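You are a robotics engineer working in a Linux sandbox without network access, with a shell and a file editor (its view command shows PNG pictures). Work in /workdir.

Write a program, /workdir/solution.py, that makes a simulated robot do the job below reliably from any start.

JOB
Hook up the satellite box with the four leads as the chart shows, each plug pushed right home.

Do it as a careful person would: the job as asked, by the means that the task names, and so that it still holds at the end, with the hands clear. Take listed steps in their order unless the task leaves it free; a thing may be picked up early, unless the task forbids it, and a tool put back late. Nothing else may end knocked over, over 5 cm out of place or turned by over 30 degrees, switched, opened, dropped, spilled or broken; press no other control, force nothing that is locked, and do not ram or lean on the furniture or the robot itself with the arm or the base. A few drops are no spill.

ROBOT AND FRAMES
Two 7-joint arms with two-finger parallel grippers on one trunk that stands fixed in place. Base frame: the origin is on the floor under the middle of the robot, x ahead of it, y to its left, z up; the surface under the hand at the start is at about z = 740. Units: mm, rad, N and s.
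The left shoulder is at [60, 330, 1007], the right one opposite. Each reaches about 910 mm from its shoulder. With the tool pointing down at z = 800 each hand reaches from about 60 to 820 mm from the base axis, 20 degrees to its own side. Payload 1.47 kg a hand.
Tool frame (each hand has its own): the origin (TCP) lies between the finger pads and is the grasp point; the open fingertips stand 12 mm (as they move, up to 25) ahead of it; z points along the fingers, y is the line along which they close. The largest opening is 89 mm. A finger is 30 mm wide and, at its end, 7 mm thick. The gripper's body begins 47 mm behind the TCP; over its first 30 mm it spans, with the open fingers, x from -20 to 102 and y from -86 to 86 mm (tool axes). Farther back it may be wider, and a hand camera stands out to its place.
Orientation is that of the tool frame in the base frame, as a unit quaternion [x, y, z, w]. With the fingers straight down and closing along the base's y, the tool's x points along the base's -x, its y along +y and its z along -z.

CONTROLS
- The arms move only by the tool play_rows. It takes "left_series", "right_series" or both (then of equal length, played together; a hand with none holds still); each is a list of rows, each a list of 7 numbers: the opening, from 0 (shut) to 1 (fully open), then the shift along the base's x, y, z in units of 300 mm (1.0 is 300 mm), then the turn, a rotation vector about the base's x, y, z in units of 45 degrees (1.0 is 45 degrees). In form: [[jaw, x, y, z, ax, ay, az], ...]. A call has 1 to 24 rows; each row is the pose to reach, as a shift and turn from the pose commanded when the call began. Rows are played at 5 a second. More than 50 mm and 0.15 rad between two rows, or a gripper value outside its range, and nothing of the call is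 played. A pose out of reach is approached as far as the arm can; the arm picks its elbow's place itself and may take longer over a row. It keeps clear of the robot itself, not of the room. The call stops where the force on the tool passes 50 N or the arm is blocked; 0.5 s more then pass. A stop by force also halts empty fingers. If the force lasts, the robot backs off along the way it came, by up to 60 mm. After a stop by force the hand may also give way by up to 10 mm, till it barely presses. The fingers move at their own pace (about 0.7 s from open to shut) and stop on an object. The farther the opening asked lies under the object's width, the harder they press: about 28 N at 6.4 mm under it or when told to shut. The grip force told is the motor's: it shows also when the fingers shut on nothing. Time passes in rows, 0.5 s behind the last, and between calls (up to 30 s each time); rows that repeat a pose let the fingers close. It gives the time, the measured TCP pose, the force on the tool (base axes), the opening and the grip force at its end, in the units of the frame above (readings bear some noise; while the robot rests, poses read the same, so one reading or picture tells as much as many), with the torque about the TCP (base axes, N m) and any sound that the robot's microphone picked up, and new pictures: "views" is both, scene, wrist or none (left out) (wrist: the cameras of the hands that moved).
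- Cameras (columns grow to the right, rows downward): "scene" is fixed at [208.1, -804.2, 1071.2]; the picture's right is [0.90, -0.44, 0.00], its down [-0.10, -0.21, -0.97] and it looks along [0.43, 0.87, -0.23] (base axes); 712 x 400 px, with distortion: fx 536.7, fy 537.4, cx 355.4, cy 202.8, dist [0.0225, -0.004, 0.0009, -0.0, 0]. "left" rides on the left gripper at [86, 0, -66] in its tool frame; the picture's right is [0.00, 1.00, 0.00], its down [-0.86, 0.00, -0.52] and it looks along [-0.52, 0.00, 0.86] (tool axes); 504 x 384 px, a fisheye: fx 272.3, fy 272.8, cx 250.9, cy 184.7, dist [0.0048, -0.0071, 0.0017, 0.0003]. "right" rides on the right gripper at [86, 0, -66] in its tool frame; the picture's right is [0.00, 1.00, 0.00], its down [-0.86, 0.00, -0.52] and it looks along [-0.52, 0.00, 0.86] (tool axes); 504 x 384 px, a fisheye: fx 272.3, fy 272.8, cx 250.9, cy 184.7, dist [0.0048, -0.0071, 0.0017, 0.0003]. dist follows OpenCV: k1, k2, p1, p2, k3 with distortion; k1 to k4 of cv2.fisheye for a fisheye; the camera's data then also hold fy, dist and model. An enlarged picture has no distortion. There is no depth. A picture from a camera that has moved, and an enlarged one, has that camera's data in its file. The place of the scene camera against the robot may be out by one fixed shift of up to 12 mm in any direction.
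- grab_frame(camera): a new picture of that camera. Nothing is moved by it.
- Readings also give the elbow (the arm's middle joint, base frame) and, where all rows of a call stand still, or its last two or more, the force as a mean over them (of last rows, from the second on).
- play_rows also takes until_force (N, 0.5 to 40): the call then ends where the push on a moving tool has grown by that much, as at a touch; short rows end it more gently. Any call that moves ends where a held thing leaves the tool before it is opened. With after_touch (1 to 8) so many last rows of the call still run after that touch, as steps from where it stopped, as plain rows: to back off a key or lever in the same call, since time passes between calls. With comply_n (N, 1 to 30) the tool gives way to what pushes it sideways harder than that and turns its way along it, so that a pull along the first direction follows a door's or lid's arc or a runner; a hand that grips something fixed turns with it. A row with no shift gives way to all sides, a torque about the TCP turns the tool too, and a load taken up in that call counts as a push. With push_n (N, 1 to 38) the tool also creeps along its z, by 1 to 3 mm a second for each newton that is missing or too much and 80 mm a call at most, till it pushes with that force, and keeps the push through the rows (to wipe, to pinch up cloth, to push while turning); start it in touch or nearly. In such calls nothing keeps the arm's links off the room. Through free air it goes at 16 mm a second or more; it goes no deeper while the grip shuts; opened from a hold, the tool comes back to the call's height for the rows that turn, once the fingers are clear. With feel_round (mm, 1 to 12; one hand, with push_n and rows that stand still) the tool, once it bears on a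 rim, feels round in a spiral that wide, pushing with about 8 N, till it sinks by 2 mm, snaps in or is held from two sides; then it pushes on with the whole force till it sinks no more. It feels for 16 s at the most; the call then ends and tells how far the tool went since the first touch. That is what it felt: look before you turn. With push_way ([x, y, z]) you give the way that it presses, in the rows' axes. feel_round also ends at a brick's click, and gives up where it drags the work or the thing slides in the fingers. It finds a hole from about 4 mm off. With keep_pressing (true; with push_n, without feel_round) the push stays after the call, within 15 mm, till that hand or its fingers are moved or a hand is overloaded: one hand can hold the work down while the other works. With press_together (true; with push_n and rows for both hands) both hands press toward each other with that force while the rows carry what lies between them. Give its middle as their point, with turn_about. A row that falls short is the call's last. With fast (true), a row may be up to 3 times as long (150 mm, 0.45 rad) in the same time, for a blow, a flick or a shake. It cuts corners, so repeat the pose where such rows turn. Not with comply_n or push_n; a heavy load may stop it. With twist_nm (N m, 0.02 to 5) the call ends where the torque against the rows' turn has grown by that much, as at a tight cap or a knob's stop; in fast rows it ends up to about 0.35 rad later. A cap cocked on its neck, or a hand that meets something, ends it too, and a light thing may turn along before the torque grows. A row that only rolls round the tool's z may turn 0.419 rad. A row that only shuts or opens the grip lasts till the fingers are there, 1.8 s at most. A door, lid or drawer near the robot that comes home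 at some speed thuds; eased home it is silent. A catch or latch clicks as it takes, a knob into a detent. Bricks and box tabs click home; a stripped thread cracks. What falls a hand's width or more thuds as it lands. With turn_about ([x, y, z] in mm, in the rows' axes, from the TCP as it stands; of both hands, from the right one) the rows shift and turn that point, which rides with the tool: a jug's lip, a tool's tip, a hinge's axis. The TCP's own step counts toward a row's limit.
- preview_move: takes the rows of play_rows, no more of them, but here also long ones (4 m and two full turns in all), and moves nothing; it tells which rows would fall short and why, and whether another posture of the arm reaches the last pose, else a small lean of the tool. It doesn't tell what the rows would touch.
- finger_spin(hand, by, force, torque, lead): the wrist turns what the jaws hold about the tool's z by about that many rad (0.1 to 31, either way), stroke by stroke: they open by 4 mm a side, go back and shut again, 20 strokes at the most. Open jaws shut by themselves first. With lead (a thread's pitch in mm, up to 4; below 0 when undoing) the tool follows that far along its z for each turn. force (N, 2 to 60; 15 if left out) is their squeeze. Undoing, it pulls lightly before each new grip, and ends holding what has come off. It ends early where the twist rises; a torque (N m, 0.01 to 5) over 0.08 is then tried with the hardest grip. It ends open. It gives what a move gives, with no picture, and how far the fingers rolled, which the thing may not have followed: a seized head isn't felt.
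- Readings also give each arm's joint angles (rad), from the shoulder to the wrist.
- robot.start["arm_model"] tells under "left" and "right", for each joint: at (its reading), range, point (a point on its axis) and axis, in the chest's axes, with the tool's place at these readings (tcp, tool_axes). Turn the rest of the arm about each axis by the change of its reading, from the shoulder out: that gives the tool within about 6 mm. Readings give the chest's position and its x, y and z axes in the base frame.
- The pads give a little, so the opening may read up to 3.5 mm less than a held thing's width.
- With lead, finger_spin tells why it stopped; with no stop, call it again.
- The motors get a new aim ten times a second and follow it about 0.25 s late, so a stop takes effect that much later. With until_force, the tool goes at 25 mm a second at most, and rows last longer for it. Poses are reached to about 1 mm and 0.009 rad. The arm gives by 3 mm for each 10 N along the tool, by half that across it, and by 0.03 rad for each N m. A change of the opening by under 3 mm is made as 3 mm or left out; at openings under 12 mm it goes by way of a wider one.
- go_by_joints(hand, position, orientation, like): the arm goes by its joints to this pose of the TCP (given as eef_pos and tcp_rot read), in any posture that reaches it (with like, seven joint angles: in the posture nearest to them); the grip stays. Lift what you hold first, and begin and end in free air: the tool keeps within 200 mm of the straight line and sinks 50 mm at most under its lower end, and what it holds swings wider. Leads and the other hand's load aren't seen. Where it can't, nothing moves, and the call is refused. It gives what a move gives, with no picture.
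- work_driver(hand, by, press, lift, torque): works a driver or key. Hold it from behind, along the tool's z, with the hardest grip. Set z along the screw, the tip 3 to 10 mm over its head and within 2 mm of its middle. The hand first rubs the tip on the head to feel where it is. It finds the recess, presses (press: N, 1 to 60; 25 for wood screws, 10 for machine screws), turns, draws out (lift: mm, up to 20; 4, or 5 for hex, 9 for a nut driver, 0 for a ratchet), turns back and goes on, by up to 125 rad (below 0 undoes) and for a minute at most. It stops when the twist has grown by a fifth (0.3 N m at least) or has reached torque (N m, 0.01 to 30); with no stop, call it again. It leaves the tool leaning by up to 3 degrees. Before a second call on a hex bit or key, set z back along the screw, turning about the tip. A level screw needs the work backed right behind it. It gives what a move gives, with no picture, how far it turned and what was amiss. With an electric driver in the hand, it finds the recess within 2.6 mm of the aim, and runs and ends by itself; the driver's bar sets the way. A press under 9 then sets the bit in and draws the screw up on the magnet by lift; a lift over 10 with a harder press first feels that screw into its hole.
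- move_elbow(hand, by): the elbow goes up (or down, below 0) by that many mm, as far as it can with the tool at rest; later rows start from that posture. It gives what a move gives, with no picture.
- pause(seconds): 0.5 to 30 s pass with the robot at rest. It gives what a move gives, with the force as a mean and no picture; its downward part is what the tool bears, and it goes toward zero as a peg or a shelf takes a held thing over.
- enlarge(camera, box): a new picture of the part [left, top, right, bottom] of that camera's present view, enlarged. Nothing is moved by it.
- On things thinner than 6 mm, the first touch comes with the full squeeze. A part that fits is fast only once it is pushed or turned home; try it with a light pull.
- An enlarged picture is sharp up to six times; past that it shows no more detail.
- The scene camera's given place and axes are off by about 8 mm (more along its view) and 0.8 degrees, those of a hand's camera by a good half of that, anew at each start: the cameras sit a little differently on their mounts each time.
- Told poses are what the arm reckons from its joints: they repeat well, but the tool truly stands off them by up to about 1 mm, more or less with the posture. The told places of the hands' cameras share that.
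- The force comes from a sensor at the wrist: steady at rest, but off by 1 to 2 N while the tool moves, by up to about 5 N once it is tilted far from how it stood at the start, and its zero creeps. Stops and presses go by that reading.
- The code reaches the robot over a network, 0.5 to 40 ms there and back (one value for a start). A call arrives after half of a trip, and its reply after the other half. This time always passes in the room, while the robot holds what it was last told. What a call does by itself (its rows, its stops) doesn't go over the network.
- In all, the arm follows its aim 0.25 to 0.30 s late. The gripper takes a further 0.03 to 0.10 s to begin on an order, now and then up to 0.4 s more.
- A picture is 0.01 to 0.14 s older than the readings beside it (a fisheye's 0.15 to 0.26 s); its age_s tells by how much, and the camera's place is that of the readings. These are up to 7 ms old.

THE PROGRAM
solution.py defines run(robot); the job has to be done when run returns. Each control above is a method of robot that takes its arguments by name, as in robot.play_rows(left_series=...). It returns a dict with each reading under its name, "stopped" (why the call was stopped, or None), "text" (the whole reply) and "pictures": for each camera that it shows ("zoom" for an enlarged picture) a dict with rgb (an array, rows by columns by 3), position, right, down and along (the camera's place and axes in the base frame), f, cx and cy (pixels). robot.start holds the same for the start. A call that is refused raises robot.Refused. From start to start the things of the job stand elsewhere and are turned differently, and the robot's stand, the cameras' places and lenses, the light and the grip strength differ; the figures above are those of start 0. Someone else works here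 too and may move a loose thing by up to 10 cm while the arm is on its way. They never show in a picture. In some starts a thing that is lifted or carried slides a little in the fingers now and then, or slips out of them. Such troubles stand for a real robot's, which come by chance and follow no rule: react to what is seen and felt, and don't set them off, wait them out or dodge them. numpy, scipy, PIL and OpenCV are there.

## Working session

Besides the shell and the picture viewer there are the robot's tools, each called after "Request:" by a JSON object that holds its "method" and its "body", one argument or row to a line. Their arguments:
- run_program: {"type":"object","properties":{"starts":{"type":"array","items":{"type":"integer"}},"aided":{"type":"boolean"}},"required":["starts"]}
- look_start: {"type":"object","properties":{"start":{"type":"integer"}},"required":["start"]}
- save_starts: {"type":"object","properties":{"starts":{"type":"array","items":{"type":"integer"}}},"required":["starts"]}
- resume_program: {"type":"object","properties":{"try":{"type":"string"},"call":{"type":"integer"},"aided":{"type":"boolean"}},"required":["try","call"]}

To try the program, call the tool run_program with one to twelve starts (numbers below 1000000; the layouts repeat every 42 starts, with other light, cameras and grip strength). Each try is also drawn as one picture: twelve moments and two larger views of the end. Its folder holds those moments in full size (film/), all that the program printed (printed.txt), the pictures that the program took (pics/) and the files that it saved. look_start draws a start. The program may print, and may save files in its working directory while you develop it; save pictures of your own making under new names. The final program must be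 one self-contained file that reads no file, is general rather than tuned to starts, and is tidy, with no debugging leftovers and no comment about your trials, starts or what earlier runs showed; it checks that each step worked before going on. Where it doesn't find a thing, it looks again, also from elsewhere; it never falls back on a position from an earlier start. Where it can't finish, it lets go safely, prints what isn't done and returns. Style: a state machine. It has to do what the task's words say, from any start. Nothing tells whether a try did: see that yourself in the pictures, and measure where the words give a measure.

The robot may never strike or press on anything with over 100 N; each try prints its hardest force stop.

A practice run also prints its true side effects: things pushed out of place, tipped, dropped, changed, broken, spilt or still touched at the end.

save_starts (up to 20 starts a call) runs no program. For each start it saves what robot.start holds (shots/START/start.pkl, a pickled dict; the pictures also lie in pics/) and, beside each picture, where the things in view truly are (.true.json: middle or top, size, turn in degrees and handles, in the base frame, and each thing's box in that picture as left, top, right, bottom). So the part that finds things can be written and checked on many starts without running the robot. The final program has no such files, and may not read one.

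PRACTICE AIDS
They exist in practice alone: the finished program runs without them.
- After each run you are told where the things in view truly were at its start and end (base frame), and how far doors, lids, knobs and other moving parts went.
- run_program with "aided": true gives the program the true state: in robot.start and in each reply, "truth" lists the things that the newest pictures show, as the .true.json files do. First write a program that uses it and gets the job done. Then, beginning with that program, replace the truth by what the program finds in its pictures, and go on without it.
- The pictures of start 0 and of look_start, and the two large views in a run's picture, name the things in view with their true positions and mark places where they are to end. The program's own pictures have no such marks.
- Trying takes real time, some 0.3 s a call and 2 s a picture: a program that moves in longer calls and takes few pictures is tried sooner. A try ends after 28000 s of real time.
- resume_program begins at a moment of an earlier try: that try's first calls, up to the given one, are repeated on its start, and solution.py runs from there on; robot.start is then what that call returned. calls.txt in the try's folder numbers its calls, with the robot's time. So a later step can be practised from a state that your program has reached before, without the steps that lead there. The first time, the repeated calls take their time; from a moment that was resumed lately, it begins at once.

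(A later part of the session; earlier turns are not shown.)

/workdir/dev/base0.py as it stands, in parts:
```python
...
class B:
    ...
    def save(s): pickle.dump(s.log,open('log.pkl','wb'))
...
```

```bash
cd /workdir && sed -n 1360,1650p solution.py
```

```text
    def press(self, force):
        """Feed the plug in, giving way sideways, till it is pushed with that force or should be home."""
        arm, task = self.arm, self.task
        for _ in range(40):
            depth, load = self.nose_tip()[0], arm.load @ task.socket.axes
            askew = np.linalg.norm(load[1:]) > max(2.0, -0.2 * load[0])
            enough = -load[0] > force or depth > task.lead.nose + 1.5
            if enough and not askew:
                return
            feed = 0.0 if enough or askew else 2.0 if depth > 4 else 1.3
            arm.nudge(task.socket.axes @ np.r_[feed, 0.2 * load[1:]], rest=2)

    # -- states

    def survey(self):
        found = all(self.search(name, self.arms[hand]) for name, hand in SURVEYOR.items())
        return State.CALIBRATE if found else State.FINISH

    def calibrate_cameras(self):
        for arm in self.arms.values():
            self.make_room(arm)
            face = self.faces["box"]
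            point, views = face([0, arm.side * 75, 0]), []
            point[2] = TABLE_Z + SOCKET_HEIGHT
            for yaw, lean, distance in ((0, 35, 300), (-25, 25, 200), (0, 0, 190), (25, 25, 200), (0, 25, 170)):
                arm.travel(arm.viewpoint(point, arm.side * yaw * DEG, (lean + 31) * DEG, distance, lean * DEG))
                views.append(arm.zoom(point, 125))
            for rise in (6, 1):
                sightings = list(filter(None, (measure_face(view, "box", face, rise=rise) for view in views)))
                fix, face, agreed = calibrate(sightings) if len(sightings) >= 4 else (arm.fix, face, False)
                for view in views:
                    view.fix = fix
            if not agreed:
                self.tries["survey"] += 1
                return State.SURVEY if self.tries["survey"] < 4 else State.FINISH
            arm.fix, self.faces["box"] = fix, face
        return State.CHOOSE

    def choose(self):
        if len(self.taken) == len(ENDS) or "pop" in self.sounds:
            return State.VERIFY
        arms = sorted(self.arms.values(), key=lambda arm: arm.pose.place[2])
        found = [item for arm in arms for item in self.overview(arm)]

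        def covers(task, other):
            x, y, _ = self.socket(task.end).local(other.plug.place)
            y *= 1 if task.end == task.lead.ends[1] else -1
            return other.colour != task.colour and x > -210 and -35 < y < 50

        def cost(item):
            task, table = item
            return (10 * (free_opening(table, task.colour, task.plug) is None) + 4 * self.tries[task.end]
                    + sum(6 * covers(task, other) - covers(other, task) for other, _ in found)
                    + 2 * (task.colour in ("red", "green")) + 0.5 * (task.end[0] != "box"))

        open_tasks = [item for item in found if self.tries[item[0].end] < MOST_TRIES]
        if not open_tasks:
            return State.FINISH
        self.task = min(open_tasks, key=cost)[0]
        self.tries[self.task.end] += 1
        return State.MEASURE

    def measure_socket(self):
        end = self.task.end
        if self.find_socket(end, afresh=self.tries[end] > 1 + len(self.pinched[end])) is None:
            return State.CHOOSE
        self.task.socket = self.socket(end)
        return State.INSPECT

    def inspect_plug(self):
        arm, task = self.arm, self.task
        place = task.plug.place
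        if not self.hover(place, 205):
            return State.CHOOSE
        view = arm.zoom(place, 90)
        table = TableMap(view, place, (80, 80), self.faces)
        plugs = [plug for plug in table.plugs(task.colour, self.plugged(task.colour))
                 if np.linalg.norm(plug.place - place) < 30]
        if not plugs:
            return State.CHOOSE
        task.plug, _ = fit_plug(view, task.colour, plugs[0], [4, 4, 1, 0.3, 0.03, 0.2])
        opening = free_opening(table, task.colour, task.plug)
        if opening is None:
            return State.CLEAR
        for lean in np.roll(LEANS, -(self.tries[task.end] // 2 % 2)):
            grip = grip_pose(task.plug, task.plug.yaw, lean)
            task.held = squared(grip.inverse() @ task.plug)
            if (is_clear([raised(grip, CARRY_Z), grip], hand_points(opening), self.obstacles(arm), 3)
                    and arm.can_travel(grip, raised(grip, CARRY_Z), self.before_socket(STAND_OFF),
                                       self.before_socket(-task.lead.nose - 20))):
                task.grip, task.opening, task.lean = grip, opening, lean
                return State.GRASP
        if arm.can_travel(self.before_socket(STAND_OFF), self.before_socket(-task.lead.nose - 20)):
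            return State.CLEAR
        self.change_posture(arm)
        return State.CHOOSE

    def drag_clear(self):
        arm, task = self.arm, self.task
        if not self.hover(task.plug.place - [75, 0, 0], 265):
            return State.CHOOSE
        table = TableMap(arm.picture(), task.plug.place, (200, 200), self.faces)
        span = np.linalg.norm(np.subtract(*(self.socket(end).place for end in task.lead.ends))) + 70
        rolled = abs(task.plug.axes[2, 1]) > np.sin(15 * DEG)    # as when its cord hangs over the table's edge

        def drawback(pose):
            strain = sum(max(0, np.linalg.norm(pose.place - other.place) - span) for other in self.plugged(task.colour))
            overhang = rolled * max(0, task.plug.place[0] + 60 - pose.place[0])
            return 0.15 * np.linalg.norm(pose.place - task.socket([-110, 0, 0])) + 3 * (strain + overhang)

        plug, obstacles = lying_pose(task.colour, *task.plug.place[:2], task.plug.yaw), self.obstacles(arm)
        places = resting_places(table, task.colour, plug, obstacles, drawback)
        for pinch in pinches(table, task.colour, task.plug, self.pinched[task.end]):
            hand = hand_points(pinch.opening)
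            if not (is_clear([raised(pinch.tool, CARRY_Z), pinch.tool], hand, obstacles, 3)
                    and arm.can_travel(pinch.tool)):
                continue
            for goal in drag_goals(pinch, plug, places)[:12]:
                if (is_clear([pinch.tool, goal, raised(goal, CARRY_Z)], hand, obstacles, 3)
                        and arm.can_travel(pinch.tool, goal)):
                    self.pinched[task.end].append(pinch)
                    arm.drag(pinch, goal)
                    return State.CHOOSE
        self.change_posture(arm)
        return State.CHOOSE

    def grasp(self):
        arm, task = self.arm, self.task
        in_socket = task.end in self.taken
        failed = State.CHECK if in_socket else State.CLEAR
        if not arm.travel(task.grip.shifted(UP * 50), task.opening):
            return failed
        if not in_socket:
            view = arm.zoom(task.plug.place, 55)
            plug, share = best_fit(view, task.colour, task.plug, [0.4, 2, 4, 0.3, 0.15, 0.03],
                                   [(0, 0, rise) for rise in (0, 5, 10)])
            if share < 0.5:
                return State.CHOOSE
            task.plug, task.grip = plug, grip_pose(plug, plug.yaw, task.lean)
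        if arm.move(task.grip.shifted(UP * 16), until_force=4):
            arm.move(task.grip, until_force=4, rest=2)
        if np.linalg.norm(arm.pose.place - task.grip.place) > 2.5 or not arm.close_on(task.lead.width):
            return failed
        task.held = squared(arm.pose.inverse() @ task.plug)
        if not in_socket:
            return State.CARRY
        return State.BRACE if self.nose_tip()[0] > 4 else State.WITHDRAW

    def carry(self):
        arm, task = self.arm, self.task
        if not arm.move(raised(arm.pose, CARRY_Z), until_force=5) or self.look_in_hand() is None:
            return State.PUT_DOWN
        points = np.vstack([hand_points(task.lead.width), task.held(plug_corners(task.colour))])
        way = find_way(arm.pose, raised(self.before_socket(STAND_OFF + 10), CARRY_Z), points, self.obstacles(arm))
        if way is None or not arm.move(*way, self.sighting_pose(), until_force=5, rest=2):
            return State.PUT_DOWN
        return State.ALIGN

    def align(self):
        arm, task = self.arm, self.task
        for _ in range(4):
            view = self.look_in_hand()
            socket = view and fit_hole(view, task.end, task.socket, task.colour, arm.pose @ task.held)
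            if socket is None:
                break
            task.socket = socket
            goal = self.sighting_pose()
            if (np.linalg.norm(goal.place - arm.pose.place) < 2.5
                    and np.linalg.norm(turn_between(arm.pose.axes, goal.axes)) < 1.5 * DEG):
                return State.ENTER
            if not arm.move(goal, until_force=5, rest=2):
                break
        return State.PUT_DOWN

    def enter(self):
        arm, task = self.arm, self.task
        axes = task.socket.axes
        if not arm.move(self.before_socket(8), until_force=4, rest=3):
            return State.WITHDRAW
        arm.tare()
        for _ in range(30):
            tip = self.nose_tip()
            if -arm.load @ axes[:, 0] > 1 or tip[0] > 8:
                break
            swing = turn_between((arm.pose @ task.held).axes, axes) * (0.5 if tip[0] < -4 else 0)
            arm.nudge(axes @ np.r_[np.clip(-tip[0] / 3, 1.2, 4), 0.4 * ([0, 0.2] - tip[1:])], swing, rest=2)
        if tip[0] < 8:
            self.press(STEADY_PUSH)
            depth = self.nose_tip()[0]
            if depth - tip[0] > 0.9 or 1.6 < depth < 4:
                return State.BRACE
        arm.ease_off()
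        return State.WITHDRAW

    def withdraw(self):
        arm, task = self.arm, self.task
        task.misses += 1
        arm.move(arm.pose.shifted(-task.socket.axes[:, 0] * (self.nose_tip()[0] + STAND_OFF)), pace=4, rest=2)
        self.taken.discard(task.end)
        return State.ALIGN if task.misses < 3 else State.PUT_DOWN

    def brace(self):
        task, helper = self.task, self.other(self.arm)
        name = task.end[0]
        task.steady = DEVICES[name].screwed_down
        if name == "box":
            face, (width, depth, height) = self.faces[name], DEVICES[name].size
            for beside, back, lean, yaw in BRACES:
                across = face.local(task.socket.place)[1] + helper.side * beside
                spot = face([back * depth, np.clip(across, 60 - width / 2, width / 2 - 60), height - SOCKET_HEIGHT])
                axes = hand_axes(-helper.side * yaw * DEG, lean * DEG)
                touch = Pose(spot - axes @ [FINGER_HALF, 0, OPEN_REACH], axes)
                room = clearance(touch.shifted(UP * 20)(hand_points(WIDEST)), self.obstacles(helper))
                if room > 4 and helper.can_travel(touch.shifted(-UP * 25)):
                    task.steady = helper.hold_down(touch)
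                    self.arm.nudge([0, 0, 0], rest=2)
                    break
        return State.PUSH

    def push(self):
        arm, task = self.arm, self.task
        name, firm = task.end[0], HARDEST_PUSH + 5 * task.pushes
        strokes = () if DEVICES[name].screwed_down else (TAP,) if task.end in self.snapped else SHOVES[task.pushes]
        for stroke in strokes:
            self.press(firm if task.steady else STEADY_PUSH)
            stroke = min(stroke, self.leeway(name) + task.lead.nose - 4 - self.nose_tip()[0])
            if "snap" not in self.sounds and stroke > 0 and np.linalg.norm(arm.load) < HARDEST_PUSH:
                arm.nudge(task.socket.axes[:, 0] * stroke, rest=3, fast=True)
        self.press(firm)
        if "snap" in self.sounds:
            self.sounds.remove("snap")
            self.snapped.add(task.end)
        return State.RELEASE

    def release(self):
        arm, task = self.arm, self.task
        name, forward = task.end[0], task.socket.axes[:, 0]
        if not DEVICES[name].screwed_down:
            slide = max(0, self.nose_tip()[0] - task.lead.nose)
            self.slid[name] += slide
            self.faces[name] = self.faces[name].shifted(forward * slide)
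        arm.ease_off()
        self.park(self.other(arm))
        arm.grip(task.lead.width + 10)
        self.taken.add(task.end)
        arm.move(arm.pose.shifted(UP * 30 - forward * 6), pace=10)
        arm.posture = ELBOW_OUT
        return State.CHECK

    def check(self):
        task = self.task
        task.pushes += 1
        plug = self.look_at_seat(task.end, strict=task.pushes == 1 and self.leeway(task.end[0]) > 10)
        if plug is None or task.end in self.seated or task.pushes > 2:
            return State.CHOOSE
        task.plug, task.socket, task.opening = plug, self.socket(task.end), task.lead.width + 12
        task.grip = grip_pose(plug, task.socket.yaw, task.lean)
        return State.GRASP

    def put_down(self):
        arm, task = self.arm, self.task
        if arm.width > 2:
            start = raised(arm.pose, CARRY_Z)
            way = find_way(start, raised(task.grip, CARRY_Z), hand_points(task.lead.width), self.obstacles(arm)) or []
            if arm.move(start, *way, until_force=6):
                arm.move(arm.pose.shifted(UP * (task.grip.place[2] + 1 - arm.pose.place[2])), until_force=3)
        arm.grip(task.lead.width + 12)
        return State.CHOOSE

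    def verify(self):
        self.sounds.discard("pop")
        for end in [end for end in ENDS if end in self.taken]:
            plug = self.look_at_seat(end)
            if plug is not None and end not in self.seated and self.tries[end] < MOST_TRIES:
                self.tries[end] += 3
                self.task = Task(ENDS[end], end, plug)
                return State.CHECK
        return State.FINISH if len(self.taken) == len(ENDS) else State.CHOOSE

    def finish(self):
        for arm in sorted(self.arms.values(), key=lambda arm: arm.pose.place[2]):
            self.park(arm)
        for end, colour in ENDS.items():
            if end not in self.seated:
                print(f"Not done: the {colour} lead is not in the {end[0]}'s {end[1]} socket.")


def run(robot):
    Job(robot).run()
```

View /workdir/runs/029_start226/film.png

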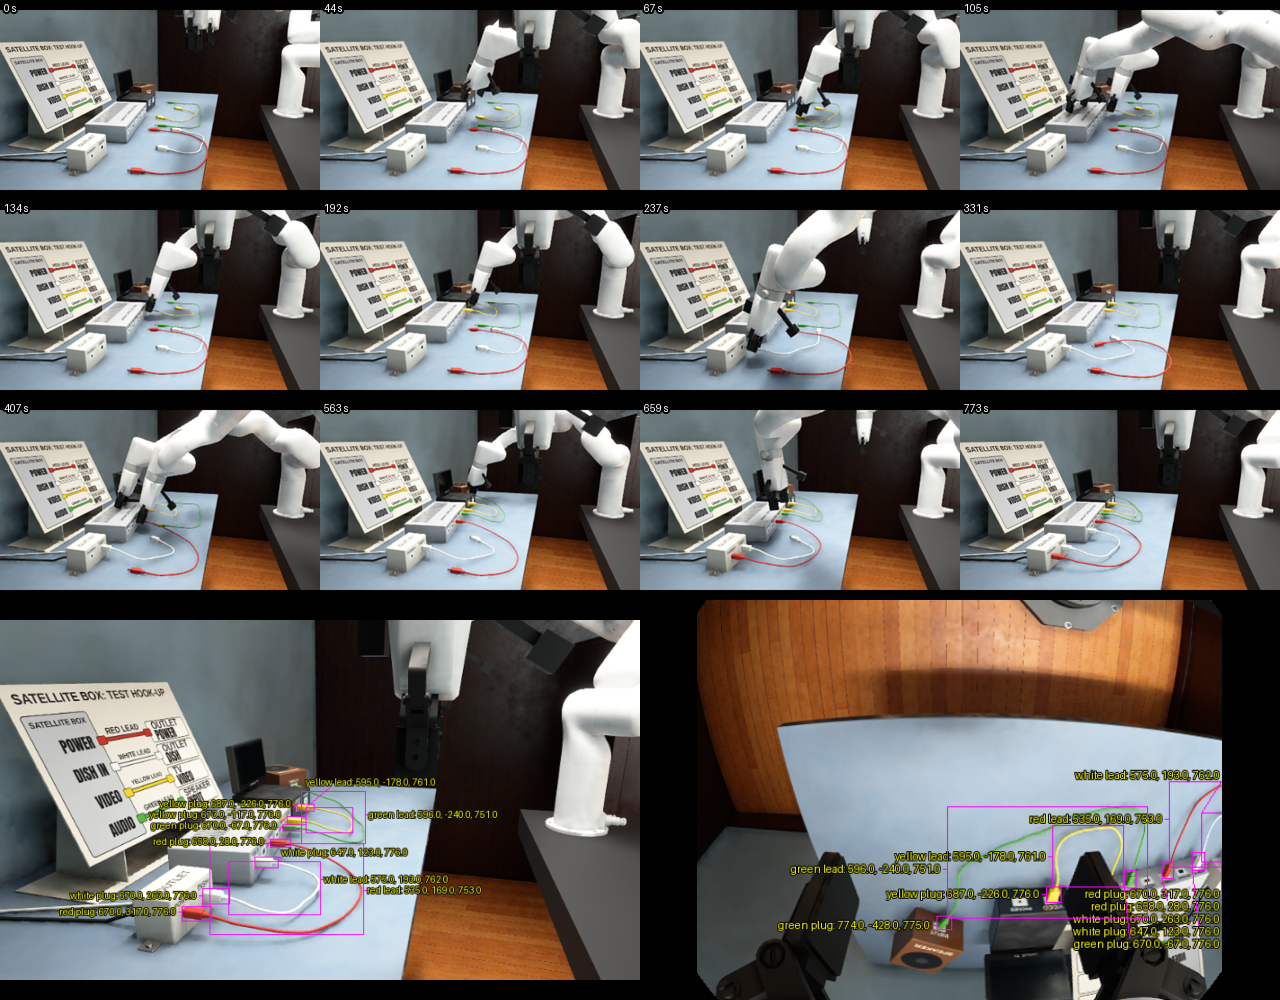

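Request:
{"method": "run_program", "body": {
  "starts": [420000,420044,420089,420133,420178,420222,420269,420315,420360,420406,420453,420501]
}}

```text
start 420000: the program ran to its end; ended at 798 s after 648 calls; force stops 0; side effects: none; picture: runs/030_start420000/film.png
truly, at the start (base frame, mm): red lead middle [531.0, 350.0, 742.0]; red plug middle [685.0, 458.0, 746.0], turned -105.0 degrees; red plug middle [609.0, 178.0, 746.0], turned -105.0 degrees; white lead middle [455.0, 260.0, 744.0]; white plug middle [553.0, 321.0, 748.0], turned -101.0 degrees; white plug middle [521.0, 166.0, 747.0], turned -101.0 degrees; yellow lead middle [510.0, -28.0, 743.0]; yellow plug middle [601.0, 42.0, 746.0], turned -95.0 degrees; yellow plug middle [583.0, -116.0, 746.0], turned -96.0 degrees; green lead middle [379.0, -105.0, 717.0]; green plug middle [515.0, 56.0, 748.0], turned -94.0 degrees; green plug middle [480.0, -289.0, 748.0], turned -97.0 degrees; portable television middle [766.0, -200.0, 835.0], turned -90.0 degrees; satellite box middle [746.0, 60.0, 772.0], turned -88.0 degrees
truly, at the end (base frame, mm): red lead middle [557.0, 220.0, 753.0]; red plug middle [670.0, 367.0, 776.0], turned -90.0 degrees; red plug middle [658.0, 85.0, 776.0], turned -88.0 degrees; white lead middle [579.0, 249.0, 759.0]; white plug middle [669.0, 313.0, 776.0], turned -90.0 degrees; white plug middle [656.0, 181.0, 776.0], turned -88.0 degrees; yellow lead middle [581.0, -117.0, 761.0]; yellow plug middle [661.0, -61.0, 776.0], turned -89.0 degrees; yellow plug middle [672.0, -168.0, 776.0], turned -90.0 degrees; green lead middle [585.0, -208.0, 751.0]; green plug middle [662.0, -11.0, 776.0], turned -89.0 degrees; green plug middle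 [746.0, -379.0, 776.0], turned -83.0 degrees

start 420044: the program ran to its end; ended at 718 s after 592 calls; force stops 0; side effects: none; picture: runs/030_start420044/film.png
truly, at the start (base frame, mm): red lead middle [276.0, 364.0, 742.0]; red plug middle [412.0, 495.0, 746.0], turned -96.0 degrees; red plug middle [380.0, 206.0, 746.0], turned -96.0 degrees; white lead middle [323.0, 371.0, 743.0]; white plug middle [421.0, 431.0, 747.0], turned -102.0 degrees; white plug middle [387.0, 275.0, 747.0], turned -102.0 degrees; yellow lead middle [323.0, -76.0, 743.0]; yellow plug middle [389.0, 19.0, 746.0], turned -79.0 degrees; yellow plug middle [420.0, -138.0, 746.0], turned -79.0 degrees; green lead middle [314.0, -39.0, 742.0]; green plug middle [439.0, 137.0, 746.0], turned -90.0 degrees; green plug middle [442.0, -213.0, 746.0], turned -90.0 degrees; portable television middle [588.0, -109.0, 835.0], turned -95.0 degrees; satellite box middle [604.0, 152.0, 772.0], turned -92.0 degrees; speaker middle [573.0, -283.0, 780.0], turned -92.0 degrees
truly, at the end (base frame, mm): red lead middle [398.0, 324.0, 752.0]; red plug middle [520.0, 467.0, 776.0], turned -90.0 degrees; red plug middle [518.0, 181.0, 776.0], turned -92.0 degrees; white lead middle [436.0, 346.0, 761.0]; white plug middle [519.0, 413.0, 776.0], turned -90.0 degrees; white plug middle [521.0, 277.0, 776.0], turned -92.0 degrees; yellow lead middle [419.0, -8.0, 761.0]; yellow plug middle [513.0, 36.0, 776.0], turned -93.0 degrees; yellow plug middle [495.0, -69.0, 776.0], turned -95.0 degrees; green lead middle [388.0, -92.0, 751.0]; green plug middle [517.0, 85.0, 776.0], turned -92.0 degrees; green plug middle [506.0, -282.0, 775.0], turned -92.0 degrees; speaker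 middle [589.0, -284.0, 780.0], turned -92.0 degrees; portable television middle [589.0, -109.0, 835.0], turned -96.0 degrees

start 420089: the program ran to its end; ended at 733 s after 612 calls; force stops 0; side effects: none; picture: runs/030_start420089/film.png
truly, at the start (base frame, mm): red lead middle [472.0, 402.0, 742.0]; red plug middle [606.0, 535.0, 746.0], turned -95.0 degrees; red plug middle [578.0, 246.0, 746.0], turned -95.0 degrees; white lead middle [408.0, 253.0, 744.0]; white plug middle [509.0, 309.0, 748.0], turned -105.0 degrees; white plug middle [467.0, 154.0, 747.0], turned -105.0 degrees; yellow lead middle [408.0, -72.0, 743.0]; yellow plug middle [491.0, 9.0, 746.0], turned -90.0 degrees; yellow plug middle [491.0, -151.0, 746.0], turned -90.0 degrees; green lead middle [390.0, -135.0, 742.0]; green plug middle [465.0, 67.0, 746.0], turned -75.0 degrees; green plug middle [558.0, -270.0, 746.0], turned -75.0 degrees; portable television middle [721.0, -101.0, 835.0], turned -91.0 degrees; speaker middle [679.0, -264.0, 780.0], turned -90.0 degrees
truly, at the end (base frame, mm): red lead middle [500.0, 328.0, 753.0]; red plug middle [620.0, 467.0, 776.0], turned -90.0 degrees; red plug middle [623.0, 193.0, 776.0], turned -85.0 degrees; white lead middle [533.0, 349.0, 761.0]; white plug middle [619.0, 413.0, 776.0], turned -90.0 degrees; white plug middle [615.0, 288.0, 776.0], turned -85.0 degrees; yellow lead middle [545.0, -11.0, 761.0]; yellow plug middle [635.0, 47.0, 776.0], turned -86.0 degrees; yellow plug middle [627.0, -67.0, 776.0], turned -91.0 degrees; green lead middle [492.0, -80.0, 751.0]; green plug middle [633.0, 97.0, 776.0], turned -85.0 degrees; green plug middle [599.0, -264.0, 776.0], turned -90.0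 degrees; speaker middle [682.0, -264.0, 780.0], turned -90.0 degrees; portable television middle [723.0, -101.0, 835.0], turned -92.0 degrees

start 420133: the program ran to its end; ended at 704 s after 572 calls; force stops 0; side effects: none; picture: runs/030_start420133/film.png
truly, at the start (base frame, mm): red lead middle [297.0, 170.0, 735.0]; red plug middle [430.0, 303.0, 746.0], turned -95.0 degrees; red plug middle [402.0, 14.0, 746.0], turned -95.0 degrees; white lead middle [394.0, 219.0, 743.0]; white plug middle [504.0, 254.0, 747.0], turned -116.0 degrees; white plug middle [434.0, 110.0, 747.0], turned -116.0 degrees; yellow lead middle [387.0, -237.0, 743.0]; yellow plug middle [445.0, -137.0, 746.0], turned -75.0 degrees; yellow plug middle [488.0, -292.0, 746.0], turned -74.0 degrees; green lead middle [333.0, -257.0, 742.0]; green plug middle [427.0, -62.0, 746.0], turned -80.0 degrees; green plug middle [489.0, -407.0, 746.0], turned -80.0 degrees; satellite box middle [627.0, 2.0, 772.0], turned -92.0 degrees; portable television middle [666.0, -250.0, 835.0], turned -90.0 degrees
truly, at the end (base frame, mm): red lead middle [436.0, 177.0, 753.0]; red plug middle [570.0, 317.0, 776.0], turned -90.0 degrees; red plug middle [543.0, 32.0, 776.0], turned -92.0 degrees; white lead middle [474.0, 201.0, 761.0]; white plug middle [569.0, 263.0, 776.0], turned -90.0 degrees; white plug middle [547.0, 128.0, 776.0], turned -92.0 degrees; yellow lead middle [469.0, -172.0, 762.0]; yellow plug middle [537.0, -113.0, 776.0], turned -93.0 degrees; yellow plug middle [571.0, -219.0, 776.0], turned -90.0 degrees; green lead middle [461.0, -237.0, 751.0]; green plug middle [542.0, -64.0, 776.0], turned -92.0 degrees; green plug middle [631.0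, -418.0, 775.0], turned -101.0 degrees; portable television middle [668.0, -250.0, 835.0], turned -90.0 degrees; speaker middle [712.0, -435.0, 780.0], turned -101.0 degrees

start 420178: the program ran to its end; ended at 730 s after 605 calls; force stops 0; side effects: none; picture: runs/030_start420178/film.png
truly, at the start (base frame, mm): red lead middle [431.0, 262.0, 742.0]; red plug middle [563.0, 397.0, 746.0], turned -95.0 degrees; red plug middle [539.0, 108.0, 746.0], turned -95.0 degrees; white lead middle [481.0, 225.0, 743.0]; white plug middle [567.0, 301.0, 747.0], turned -93.0 degrees; white plug middle [560.0, 141.0, 747.0], turned -93.0 degrees; yellow lead middle [429.0, -173.0, 745.0]; yellow plug middle [540.0, -127.0, 746.0], turned -106.0 degrees; yellow plug middle [480.0, -264.0, 747.0], turned -102.0 degrees; green lead middle [457.0, -151.0, 742.0]; green plug middle [573.0, 31.0, 746.0], turned -84.0 degrees; green plug middle [595.0, -318.0, 746.0], turned -87.0 degrees; portable television middle [716.0, -200.0, 835.0], turned -90.0 degrees; satellite box middle [720.0, 59.0, 772.0], turned -98.0 degrees; speaker middle [740.0, -383.0, 780.0], turned -117.0 degrees
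truly, at the end (base frame, mm): red lead middle [505.0, 236.0, 753.0]; red plug middle [620.0, 367.0, 776.0], turned -90.0 degrees; red plug middle [638.0, 95.0, 776.0], turned -97.0 degrees; white lead middle [549.0, 250.0, 761.0]; white plug middle [619.0, 313.0, 776.0], turned -90.0 degrees; white plug middle [649.0, 190.0, 776.0], turned -97.0 degrees; yellow lead middle [544.0, -106.0, 762.0]; yellow plug middle [619.0, -50.0, 776.0], turned -97.0 degrees; yellow plug middle [639.0, -166.0, 776.0], turned -93.0 degrees; green lead middle [521.0, -149.0, 752.0]; green plug middle [628.0, -1.0, 776.0], turned -97.0 degrees; green plug middle [670.0, -346.0, 776.0], turned -117.0 degrees; speaker middle [744.0, -384.0, 780.0], turned -117.0 degrees

start 420222: the program ran to its end; ended at 738 s after 584 calls; force stops 0; side effects: none; picture: runs/030_start420222/film.png
truly, at the start (base frame, mm): red lead middle [401.0, 231.0, 742.0]; red plug middle [513.0, 383.0, 746.0], turned -87.0 degrees; red plug middle [530.0, 94.0, 746.0], turned -87.0 degrees; white lead middle [368.0, 60.0, 744.0]; white plug middle [424.0, 161.0, 748.0], turned -72.0 degrees; white plug middle [470.0, 8.0, 747.0], turned -73.0 degrees; yellow lead middle [437.0, -242.0, 743.0]; yellow plug middle [455.0, -128.0, 746.0], turned -53.0 degrees; yellow plug middle [551.0, -255.0, 746.0], turned -53.0 degrees; green lead middle [398.0, -235.0, 742.0]; green plug middle [489.0, -39.0, 746.0], turned -79.0 degrees; green plug middle [554.0, -383.0, 746.0], turned -79.0 degrees; portable television middle [721.0, -244.0, 835.0], turned -93.0 degrees; satellite box middle [707.0, 15.0, 772.0], turned -86.0 degrees; speaker middle [671.0, -408.0, 780.0], turned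 -92.0 degrees
truly, at the end (base frame, mm): red lead middle [500.0, 175.0, 753.0]; red plug middle [620.0, 317.0, 776.0], turned -90.0 degrees; red plug middle [619.0, 35.0, 776.0], turned -86.0 degrees; white lead middle [532.0, 196.0, 762.0]; white plug middle [619.0, 263.0, 776.0], turned -90.0 degrees; white plug middle [612.0, 131.0, 776.0], turned -86.0 degrees; yellow lead middle [542.0, -159.0, 761.0]; yellow plug middle [629.0, -110.0, 776.0], turned -87.0 degrees; yellow plug middle [627.0, -208.0, 776.0], turned -93.0 degrees; green lead middle [479.0, -231.0, 752.0]; green plug middle [628.0, -61.0, 776.0], turned -86.0 degrees; green plug middle [589.0, -405.0, 776.0], turned -92.0 degrees; speaker middle [672.0, -408.0, 780.0], turned -92.0 degrees

start 420269: the program ran to its end; ended at 747 s after 598 calls; force stops 0; side effects: none; picture: runs/030_start420269/film.png
truly, at the start (base frame, mm): red lead middle [473.0, 181.0, 742.0]; red plug middle [597.0, 322.0, 746.0], turned -91.0 degrees; red plug middle [590.0, 33.0, 746.0], turned -91.0 degrees; white lead middle [538.0, 183.0, 743.0]; white plug middle [636.0, 242.0, 747.0], turned -103.0 degrees; white plug middle [600.0, 86.0, 747.0], turned -103.0 degrees; yellow lead middle [489.0, -179.0, 743.0]; yellow plug middle [575.0, -102.0, 746.0], turned -92.0 degrees; yellow plug middle [569.0, -262.0, 746.0], turned -92.0 degrees; green lead middle [367.0, -185.0, 712.0]; green plug middle [482.0, -12.0, 748.0], turned -88.0 degrees; green plug middle [484.0, -356.0, 748.0], turned -91.0 degrees; portable television middle [740.0, -252.0, 835.0], turned -96.0 degrees; satellite box middle [741.0, 15.0, 772.0], turned -86.0 degrees
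truly, at the end (base frame, mm): red lead middle [542.0, 172.0, 752.0]; red plug middle [670.0, 317.0, 776.0], turned -90.0 degrees; red plug middle [654.0, 34.0, 776.0], turned -85.0 degrees; white lead middle [574.0, 197.0, 762.0]; white plug middle [669.0, 263.0, 776.0], turned -90.0 degrees; white plug middle [646.0, 129.0, 776.0], turned -85.0 degrees; yellow lead middle [571.0, -157.0, 760.0]; yellow plug middle [665.0, -112.0, 776.0], turned -86.0 degrees; yellow plug middle [649.0, -211.0, 776.0], turned -95.0 degrees; green lead middle [551.0, -232.0, 752.0]; green plug middle [664.0, -62.0, 776.0], turned -85.0 degrees; green plug middle [699.0, -417.0, 776.0], turned -104.0 degrees

start 420315: the program ran to its end; ended at 763 s after 607 calls; force stops 0; side effects: none; picture: runs/030_start420315/film.png
truly, at the start (base frame, mm): red lead middle [358.0, 128.0, 739.0]; red plug middle [457.0, 289.0, 746.0], turned -82.0 degrees; red plug middle [498.0, 2.0, 746.0], turned -82.0 degrees; white lead middle [416.0, 118.0, 743.0]; white plug middle [472.0, 219.0, 747.0], turned -73.0 degrees; white plug middle [518.0, 66.0, 747.0], turned -73.0 degrees; yellow lead middle [437.0, -293.0, 743.0]; yellow plug middle [490.0, -190.0, 746.0], turned -71.0 degrees; yellow plug middle [542.0, -342.0, 746.0], turned -71.0 degrees; green lead middle [386.0, -214.0, 742.0]; green plug middle [534.0, -56.0, 746.0], turned -97.0 degrees; green plug middle [490.0, -403.0, 746.0], turned -97.0 degrees
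truly, at the end (base frame, mm): red lead middle [512.0, 119.0, 753.0]; red plug middle [620.0, 267.0, 776.0], turned -90.0 degrees; red plug middle [645.0, -15.0, 776.0], turned -88.0 degrees; white lead middle [547.0, 142.0, 761.0]; white plug middle [619.0, 213.0, 776.0], turned -90.0 degrees; white plug middle [642.0, 80.0, 776.0], turned -88.0 degrees; yellow lead middle [572.0, -215.0, 761.0]; yellow plug middle [649.0, -161.0, 776.0], turned -89.0 degrees; yellow plug middle [666.0, -265.0, 776.0], turned -95.0 degrees; green lead middle [522.0, -272.0, 752.0]; green plug middle [650.0, -111.0, 776.0], turned -89.0 degrees; green plug middle [655.0, -458.0, 776.0], turned -104.0 degrees; speaker middle [736.0, -478.0, 780.0], turned -104.0 degrees

start 420360: the program ran to its end; ended at 736 s after 645 calls; force stops 0; side effects: none; picture: runs/030_start420360/film.png
truly, at the start (base frame, mm): red lead middle [491.0, 289.0, 742.0]; red plug middle [619.0, 427.0, 746.0], turned -93.0 degrees; red plug middle [603.0, 137.0, 746.0], turned -93.0 degrees; white lead middle [517.0, 310.0, 743.0]; white plug middle [631.0, 330.0, 747.0], turned -124.0 degrees; white plug middle [541.0, 197.0, 747.0], turned -124.0 degrees; yellow lead middle [435.0, -40.0, 743.0]; yellow plug middle [490.0, 61.0, 746.0], turned -73.0 degrees; yellow plug middle [538.0, -91.0, 746.0], turned -73.0 degrees; green lead middle [446.0, -133.0, 743.0]; green plug middle [589.0, 46.0, 746.0], turned -97.0 degrees; green plug middle [546.0, -302.0, 746.0], turned -97.0 degrees; portable television middle [756.0, -153.0, 835.0], turned -92.0 degrees; satellite box middle [762.0, 110.0, 772.0], turned -95.0 degrees; speaker middle [770.0, -331.0, 780.0], turned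 -101.0 degrees
truly, at the end (base frame, mm): red lead middle [551.0, 284.0, 753.0]; red plug middle [670.0, 417.0, 776.0], turned -90.0 degrees; red plug middle [679.0, 144.0, 776.0], turned -95.0 degrees; white lead middle [593.0, 301.0, 760.0]; white plug middle [670.0, 363.0, 776.0], turned -90.0 degrees; white plug middle [687.0, 240.0, 776.0], turned -95.0 degrees; yellow lead middle [579.0, -57.0, 758.0]; yellow plug middle [665.0, -1.0, 775.0], turned -96.0 degrees; yellow plug middle [662.0, -118.0, 776.0], turned -92.0 degrees; green lead middle [567.0, -137.0, 752.0]; green plug middle [672.0, 49.0, 776.0], turned -95.0 degrees; green plug middle [691.0, -316.0, 776.0], turned -101.0 degrees

start 420406: the program ran to its end; ended at 729 s after 603 calls; force stops 0; side effects: none; picture: runs/030_start420406/film.png
truly, at the start (base frame, mm): red lead middle [344.0, 383.0, 742.0]; red plug middle [426.0, 552.0, 746.0], turned -76.0 degrees; red plug middle [495.0, 270.0, 746.0], turned -76.0 degrees; white lead middle [272.0, 208.0, 744.0]; white plug middle [352.0, 292.0, 747.0], turned -89.0 degrees; white plug middle [357.0, 130.0, 748.0], turned -87.0 degrees; yellow lead middle [289.0, -23.0, 745.0]; yellow plug middle [403.0, 15.0, 746.0], turned -111.0 degrees; yellow plug middle [328.0, -126.0, 746.0], turned -113.0 degrees; green lead middle [293.0, -16.0, 742.0]; green plug middle [442.0, 141.0, 746.0], turned -97.0 degrees; green plug middle [396.0, -207.0, 746.0], turned -98.0 degrees; satellite box middle [626.0, 157.0, 772.0], turned -89.0 degrees; portable television middle [603.0, -102.0, 835.0], turned -95.0 degrees; hook-up chart middle [810.0, 183.0, 909.0], turned -90.0 degrees
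truly, at the end (base frame, mm): red lead middle [409.0, 324.0, 752.0]; red plug middle [520.0, 467.0, 776.0], turned -90.0 degrees; red plug middle [539.0, 183.0, 776.0], turned -90.0 degrees; white lead middle [445.0, 342.0, 762.0]; white plug middle [519.0, 413.0, 776.0], turned -90.0 degrees; white plug middle [538.0, 279.0, 776.0], turned -89.0 degrees; yellow lead middle [440.0, -4.0, 761.0]; yellow plug middle [540.0, 37.0, 776.0], turned -91.0 degrees; yellow plug middle [512.0, -62.0, 776.0], turned -95.0 degrees; green lead middle [441.0, -85.0, 751.0]; green plug middle [542.0, 87.0, 776.0], turned -89.0 degrees; green plug middle [596.0, -266.0, 776.0], turned -99.0 degrees; portable television middle [605.0, -102.0, 835.0], turned -96.0 degrees; speaker middle [678.0, -279.0, 780.0], turned -99.0 degrees

start 420453: the program ran to its end; ended at 748 s after 593 calls; force stops 0; side effects: none; picture: runs/030_start420453/film.png
truly, at the start (base frame, mm): red lead middle [382.0, 245.0, 742.0]; red plug middle [540.0, 348.0, 746.0], turned -107.0 degrees; red plug middle [454.0, 71.0, 746.0], turned -107.0 degrees; white lead middle [470.0, 261.0, 743.0]; white plug middle [581.0, 291.0, 747.0], turned -119.0 degrees; white plug middle [504.0, 151.0, 747.0], turned -119.0 degrees; yellow lead middle [447.0, -274.0, 743.0]; yellow plug middle [488.0, -174.0, 746.0], turned -72.0 degrees; yellow plug middle [561.0, -314.0, 746.0], turned -69.0 degrees; green lead middle [440.0, -287.0, 742.0]; green plug middle [502.0, -80.0, 746.0], turned -70.0 degrees; green plug middle [621.0, -409.0, 746.0], turned -74.0 degrees; satellite box middle [679.0, 10.0, 772.0], turned -88.0 degrees; portable television middle [716.0, -250.0, 835.0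], turned -90.0 degrees
truly, at the end (base frame, mm): red lead middle [487.0, 175.0, 752.0]; red plug middle [620.0, 317.0, 776.0], turned -90.0 degrees; red plug middle [593.0, 33.0, 776.0], turned -88.0 degrees; white lead middle [521.0, 199.0, 761.0]; white plug middle [619.0, 263.0, 776.0], turned -90.0 degrees; white plug middle [589.0, 129.0, 776.0], turned -88.0 degrees; yellow lead middle [525.0, -172.0, 761.0]; yellow plug middle [599.0, -113.0, 776.0], turned -88.0 degrees; yellow plug middle [622.0, -218.0, 776.0], turned -90.0 degrees; green lead middle [511.0, -217.0, 752.0]; green plug middle [599.0, -63.0, 776.0], turned -88.0 degrees; green plug middle [686.0, -397.0, 776.0], turned -123.0 degrees

start 420501: the program ran to its end; ended at 749 s after 583 calls; force stops 0; side effects: none; picture: runs/030_start420501/film.png
truly, at the start (base frame, mm): red lead middle [424.0, 265.0, 742.0]; red plug middle [590.0, 355.0, 746.0], turned -112.0 degrees; red plug middle [483.0, 85.0, 746.0], turned -112.0 degrees; white lead middle [487.0, 212.0, 743.0]; white plug middle [514.0, 324.0, 747.0], turned -57.0 degrees; white plug middle [600.0, 190.0, 747.0], turned -57.0 degrees; yellow lead middle [442.0, -160.0, 743.0]; yellow plug middle [533.0, -89.0, 746.0], turned -96.0 degrees; yellow plug middle [516.0, -249.0, 746.0], turned -96.0 degrees; green lead middle [386.0, -150.0, 729.0]; green plug middle [548.0, -9.0, 746.0], turned -103.0 degrees; green plug middle [466.0, -350.0, 746.0], turned -103.0 degrees
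truly, at the end (base frame, mm): red lead middle [543.0, 232.0, 752.0]; red plug middle [670.0, 367.0, 775.0], turned -90.0 degrees; red plug middle [662.0, 93.0, 776.0], turned -93.0 degrees; white lead middle [583.0, 253.0, 760.0]; white plug middle [669.0, 313.0, 776.0], turned -90.0 degrees; white plug middle [667.0, 188.0, 776.0], turned -92.0 degrees; yellow lead middle [581.0, -108.0, 761.0]; yellow plug middle [654.0, -53.0, 776.0], turned -94.0 degrees; yellow plug middle [679.0, -163.0, 776.0], turned -95.0 degrees; green lead middle [539.0, -173.0, 751.0]; green plug middle [659.0, -3.0, 776.0], turned -93.0 degrees; green plug middle [669.0, -366.0, 776.0], turned -100.0 degrees
```

```bash
cd /workdir && wc -c runs/030_*/printed.txt | tail -13; cmp solution.py runs/030_start420000/solution.py && echo same; ls runs/030_start420453/pics | grep png | tail -12
cat > /tmp/seat.py <<'E'
import numpy as np
# true end poses copied from the run replies: (device middle, device turn, plug middle)
spk={224:((742,-375),-93,(659,-372)),230:((688,-424),-95,(605,-417)),246:((674,-318),-91,(591,-316)),219:((655,-340),-100,(574,-326)),
239:((643,-451),-104,(562,-430)),211:((639,-474),-86,(556,-480)),247:((723,-491),-100,(641,-476)),420044:((589,-284),-92,(506,-282)),
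420089:((682,-264),-90,(599,-264)),420133:((712,-435),-101,(631,-418)),420178:((744,-384),-117,(670,-346)),420222:((672,-408),-92,(589,-405)),
420315:((736,-478),-104,(655,-458)),420406:((678,-279),-99,(596,-266))}
tv={219:((648,-165),-98,(555,-123)),239:((627,-251),-93,(531,-217)),211:((675,-309),-93,(580,-274)),247:((684,-298),-96,(590,-258)),
420044:((589,-109),-96,(495,-69)),420089:((723,-101),-92,(627,-67)),420133:((668,-250),-90,(571,-219)),420406:((605,-102),-96,(512,-62))}
for name,d,home in (("speaker",spk,70+15-2),("tv",tv,81.5+15+0.5)):
    out=[]
    for s,(m,t,p) in d.items():
        a=np.radians(t+90); v=np.subtract(m,p)
        out.append(round(float(v@[np.cos(a),np.sin(a)]-home),1))
    print(name,"stand-out mm",out)
E
python3 /tmp/seat.py
python3 - <<'E'
import glob
from PIL import Image
rows=[]
for s in (420453,420178,420044):
    fs=sorted(glob.glob(f'/workdir/runs/030_start{s}/pics/*zoom*.png'))[-8:]
    rows.append(fs)
W=200
im=Image.new('RGB',(8*W,3*W))
for r,fs in enumerate(rows):
    for c,f in enumerate(fs):
        i=Image.open(f).convert('RGB'); w,h=i.size
        i=i.crop((w*.25,h*.2,w*.75,h*.7)).rotate(180).resize((W,W))
        im.paste(i,(c*W,r*W))
im.save('/workdir/dev/seats_030.png')
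print([len(r) for r in rows])
E
```

```text
0 runs/030_start420000/printed.txt
0 runs/030_start420044/printed.txt
0 runs/030_start420089/printed.txt
0 runs/030_start420133/printed.txt
0 runs/030_start420178/printed.txt
0 runs/030_start420222/printed.txt
0 runs/030_start420269/printed.txt
0 runs/030_start420315/printed.txt
0 runs/030_start420360/printed.txt
0 runs/030_start420406/printed.txt
0 runs/030_start420453/printed.txt
0 runs/030_start420501/printed.txt
0 total
same
577_zoom.png
583_zoom.png
585_zoom.png
615_zoom.png
620_zoom.png
623_zoom.png
626_zoom.png
629_zoom.png
633_zoom.png
636_zoom.png
639_zoom.png
642_zoom.png
speaker stand-out mm [0.0, 0.3, 0.0, -0.8, 0.7, 0.2, 0.4, 0.0, 0.0, -0.2, 0.2, 0.1, 0.4, 0.0]
tv stand-out mm [0.9, 0.6, -0.3, 0.7, 0.7, 0.1, 0.0, -0.3]
[8, 8, 8]
```

View /workdir/dev/seats_030.png

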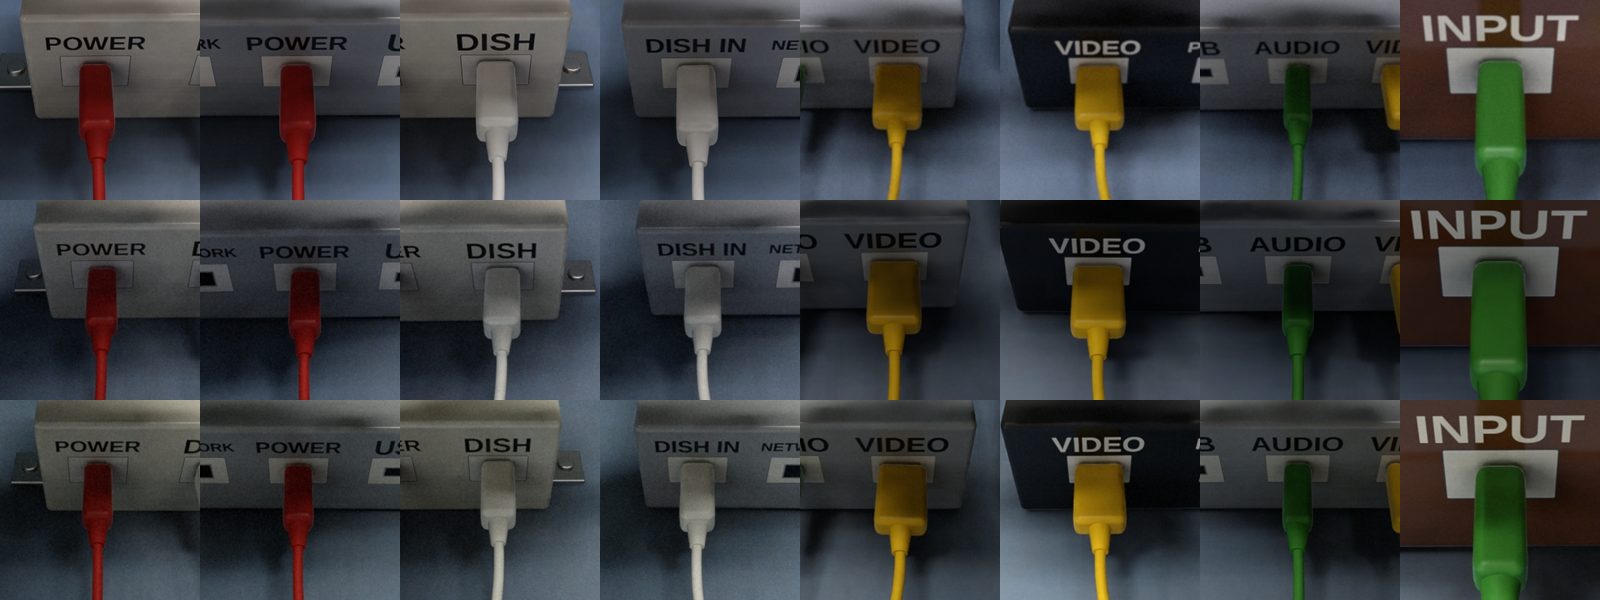

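View /workdir/runs/030_start420453/film.png

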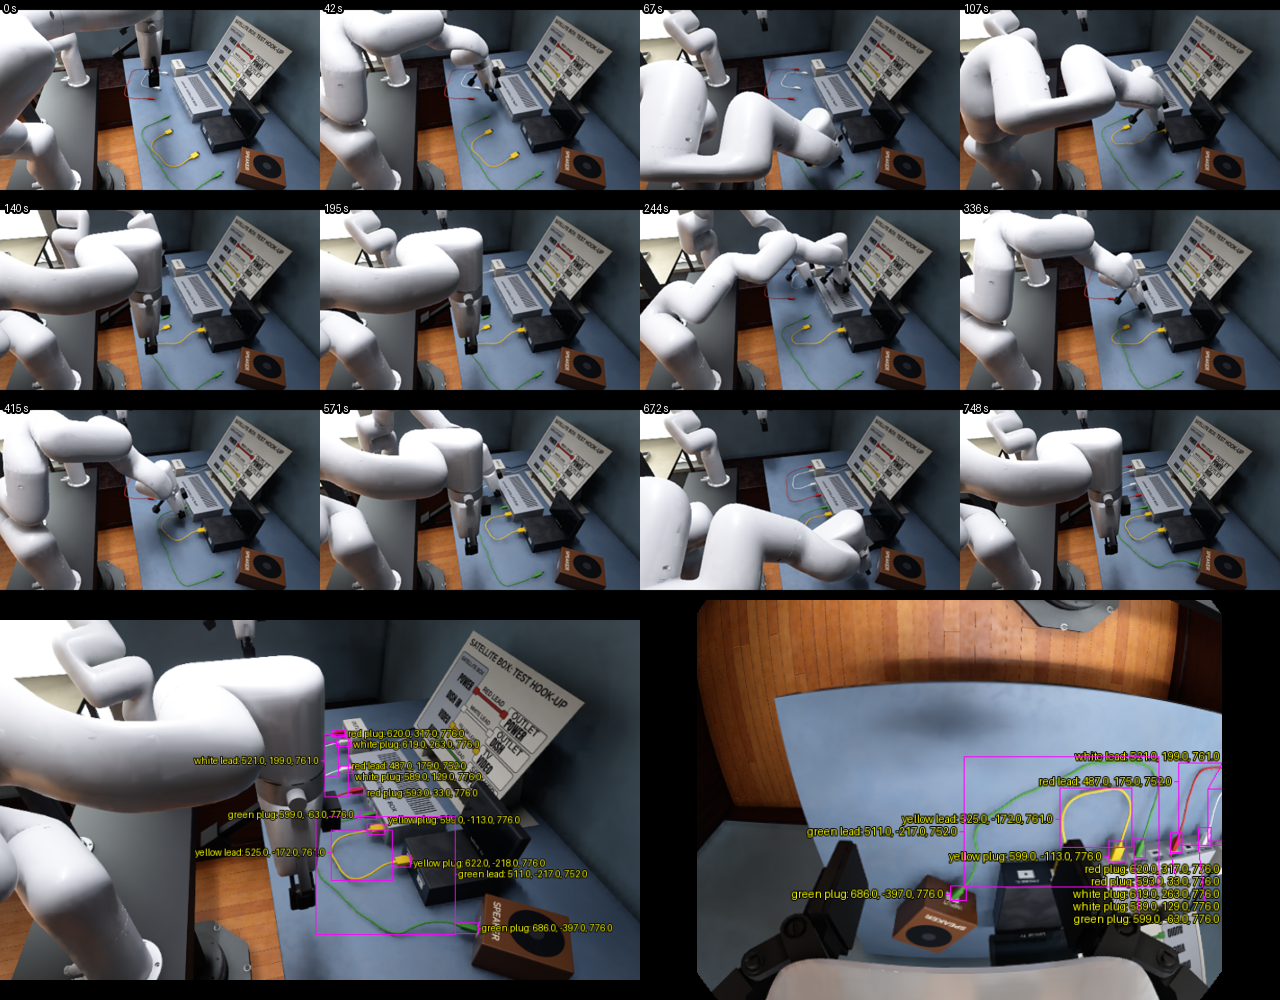

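```bash
cd /workdir && head -5 runs/030_start420453/calls.txt; cat runs/029_*/calls.txt runs/030_*/calls.txt | sed -E 's/[0-9.]+//g' | sort | uniq -c | sort -rn | head
```

```text
1 2.2 s play_rows
2 2.2 s grab_frame
3 8.7 s play_rows
4 8.7 s grab_frame
5 10.9 s play_rows
  10681   s play_rows
   1730   s preview_move
   1679   s enlarge
    506   s grab_frame
     50   s go_by_joints
```

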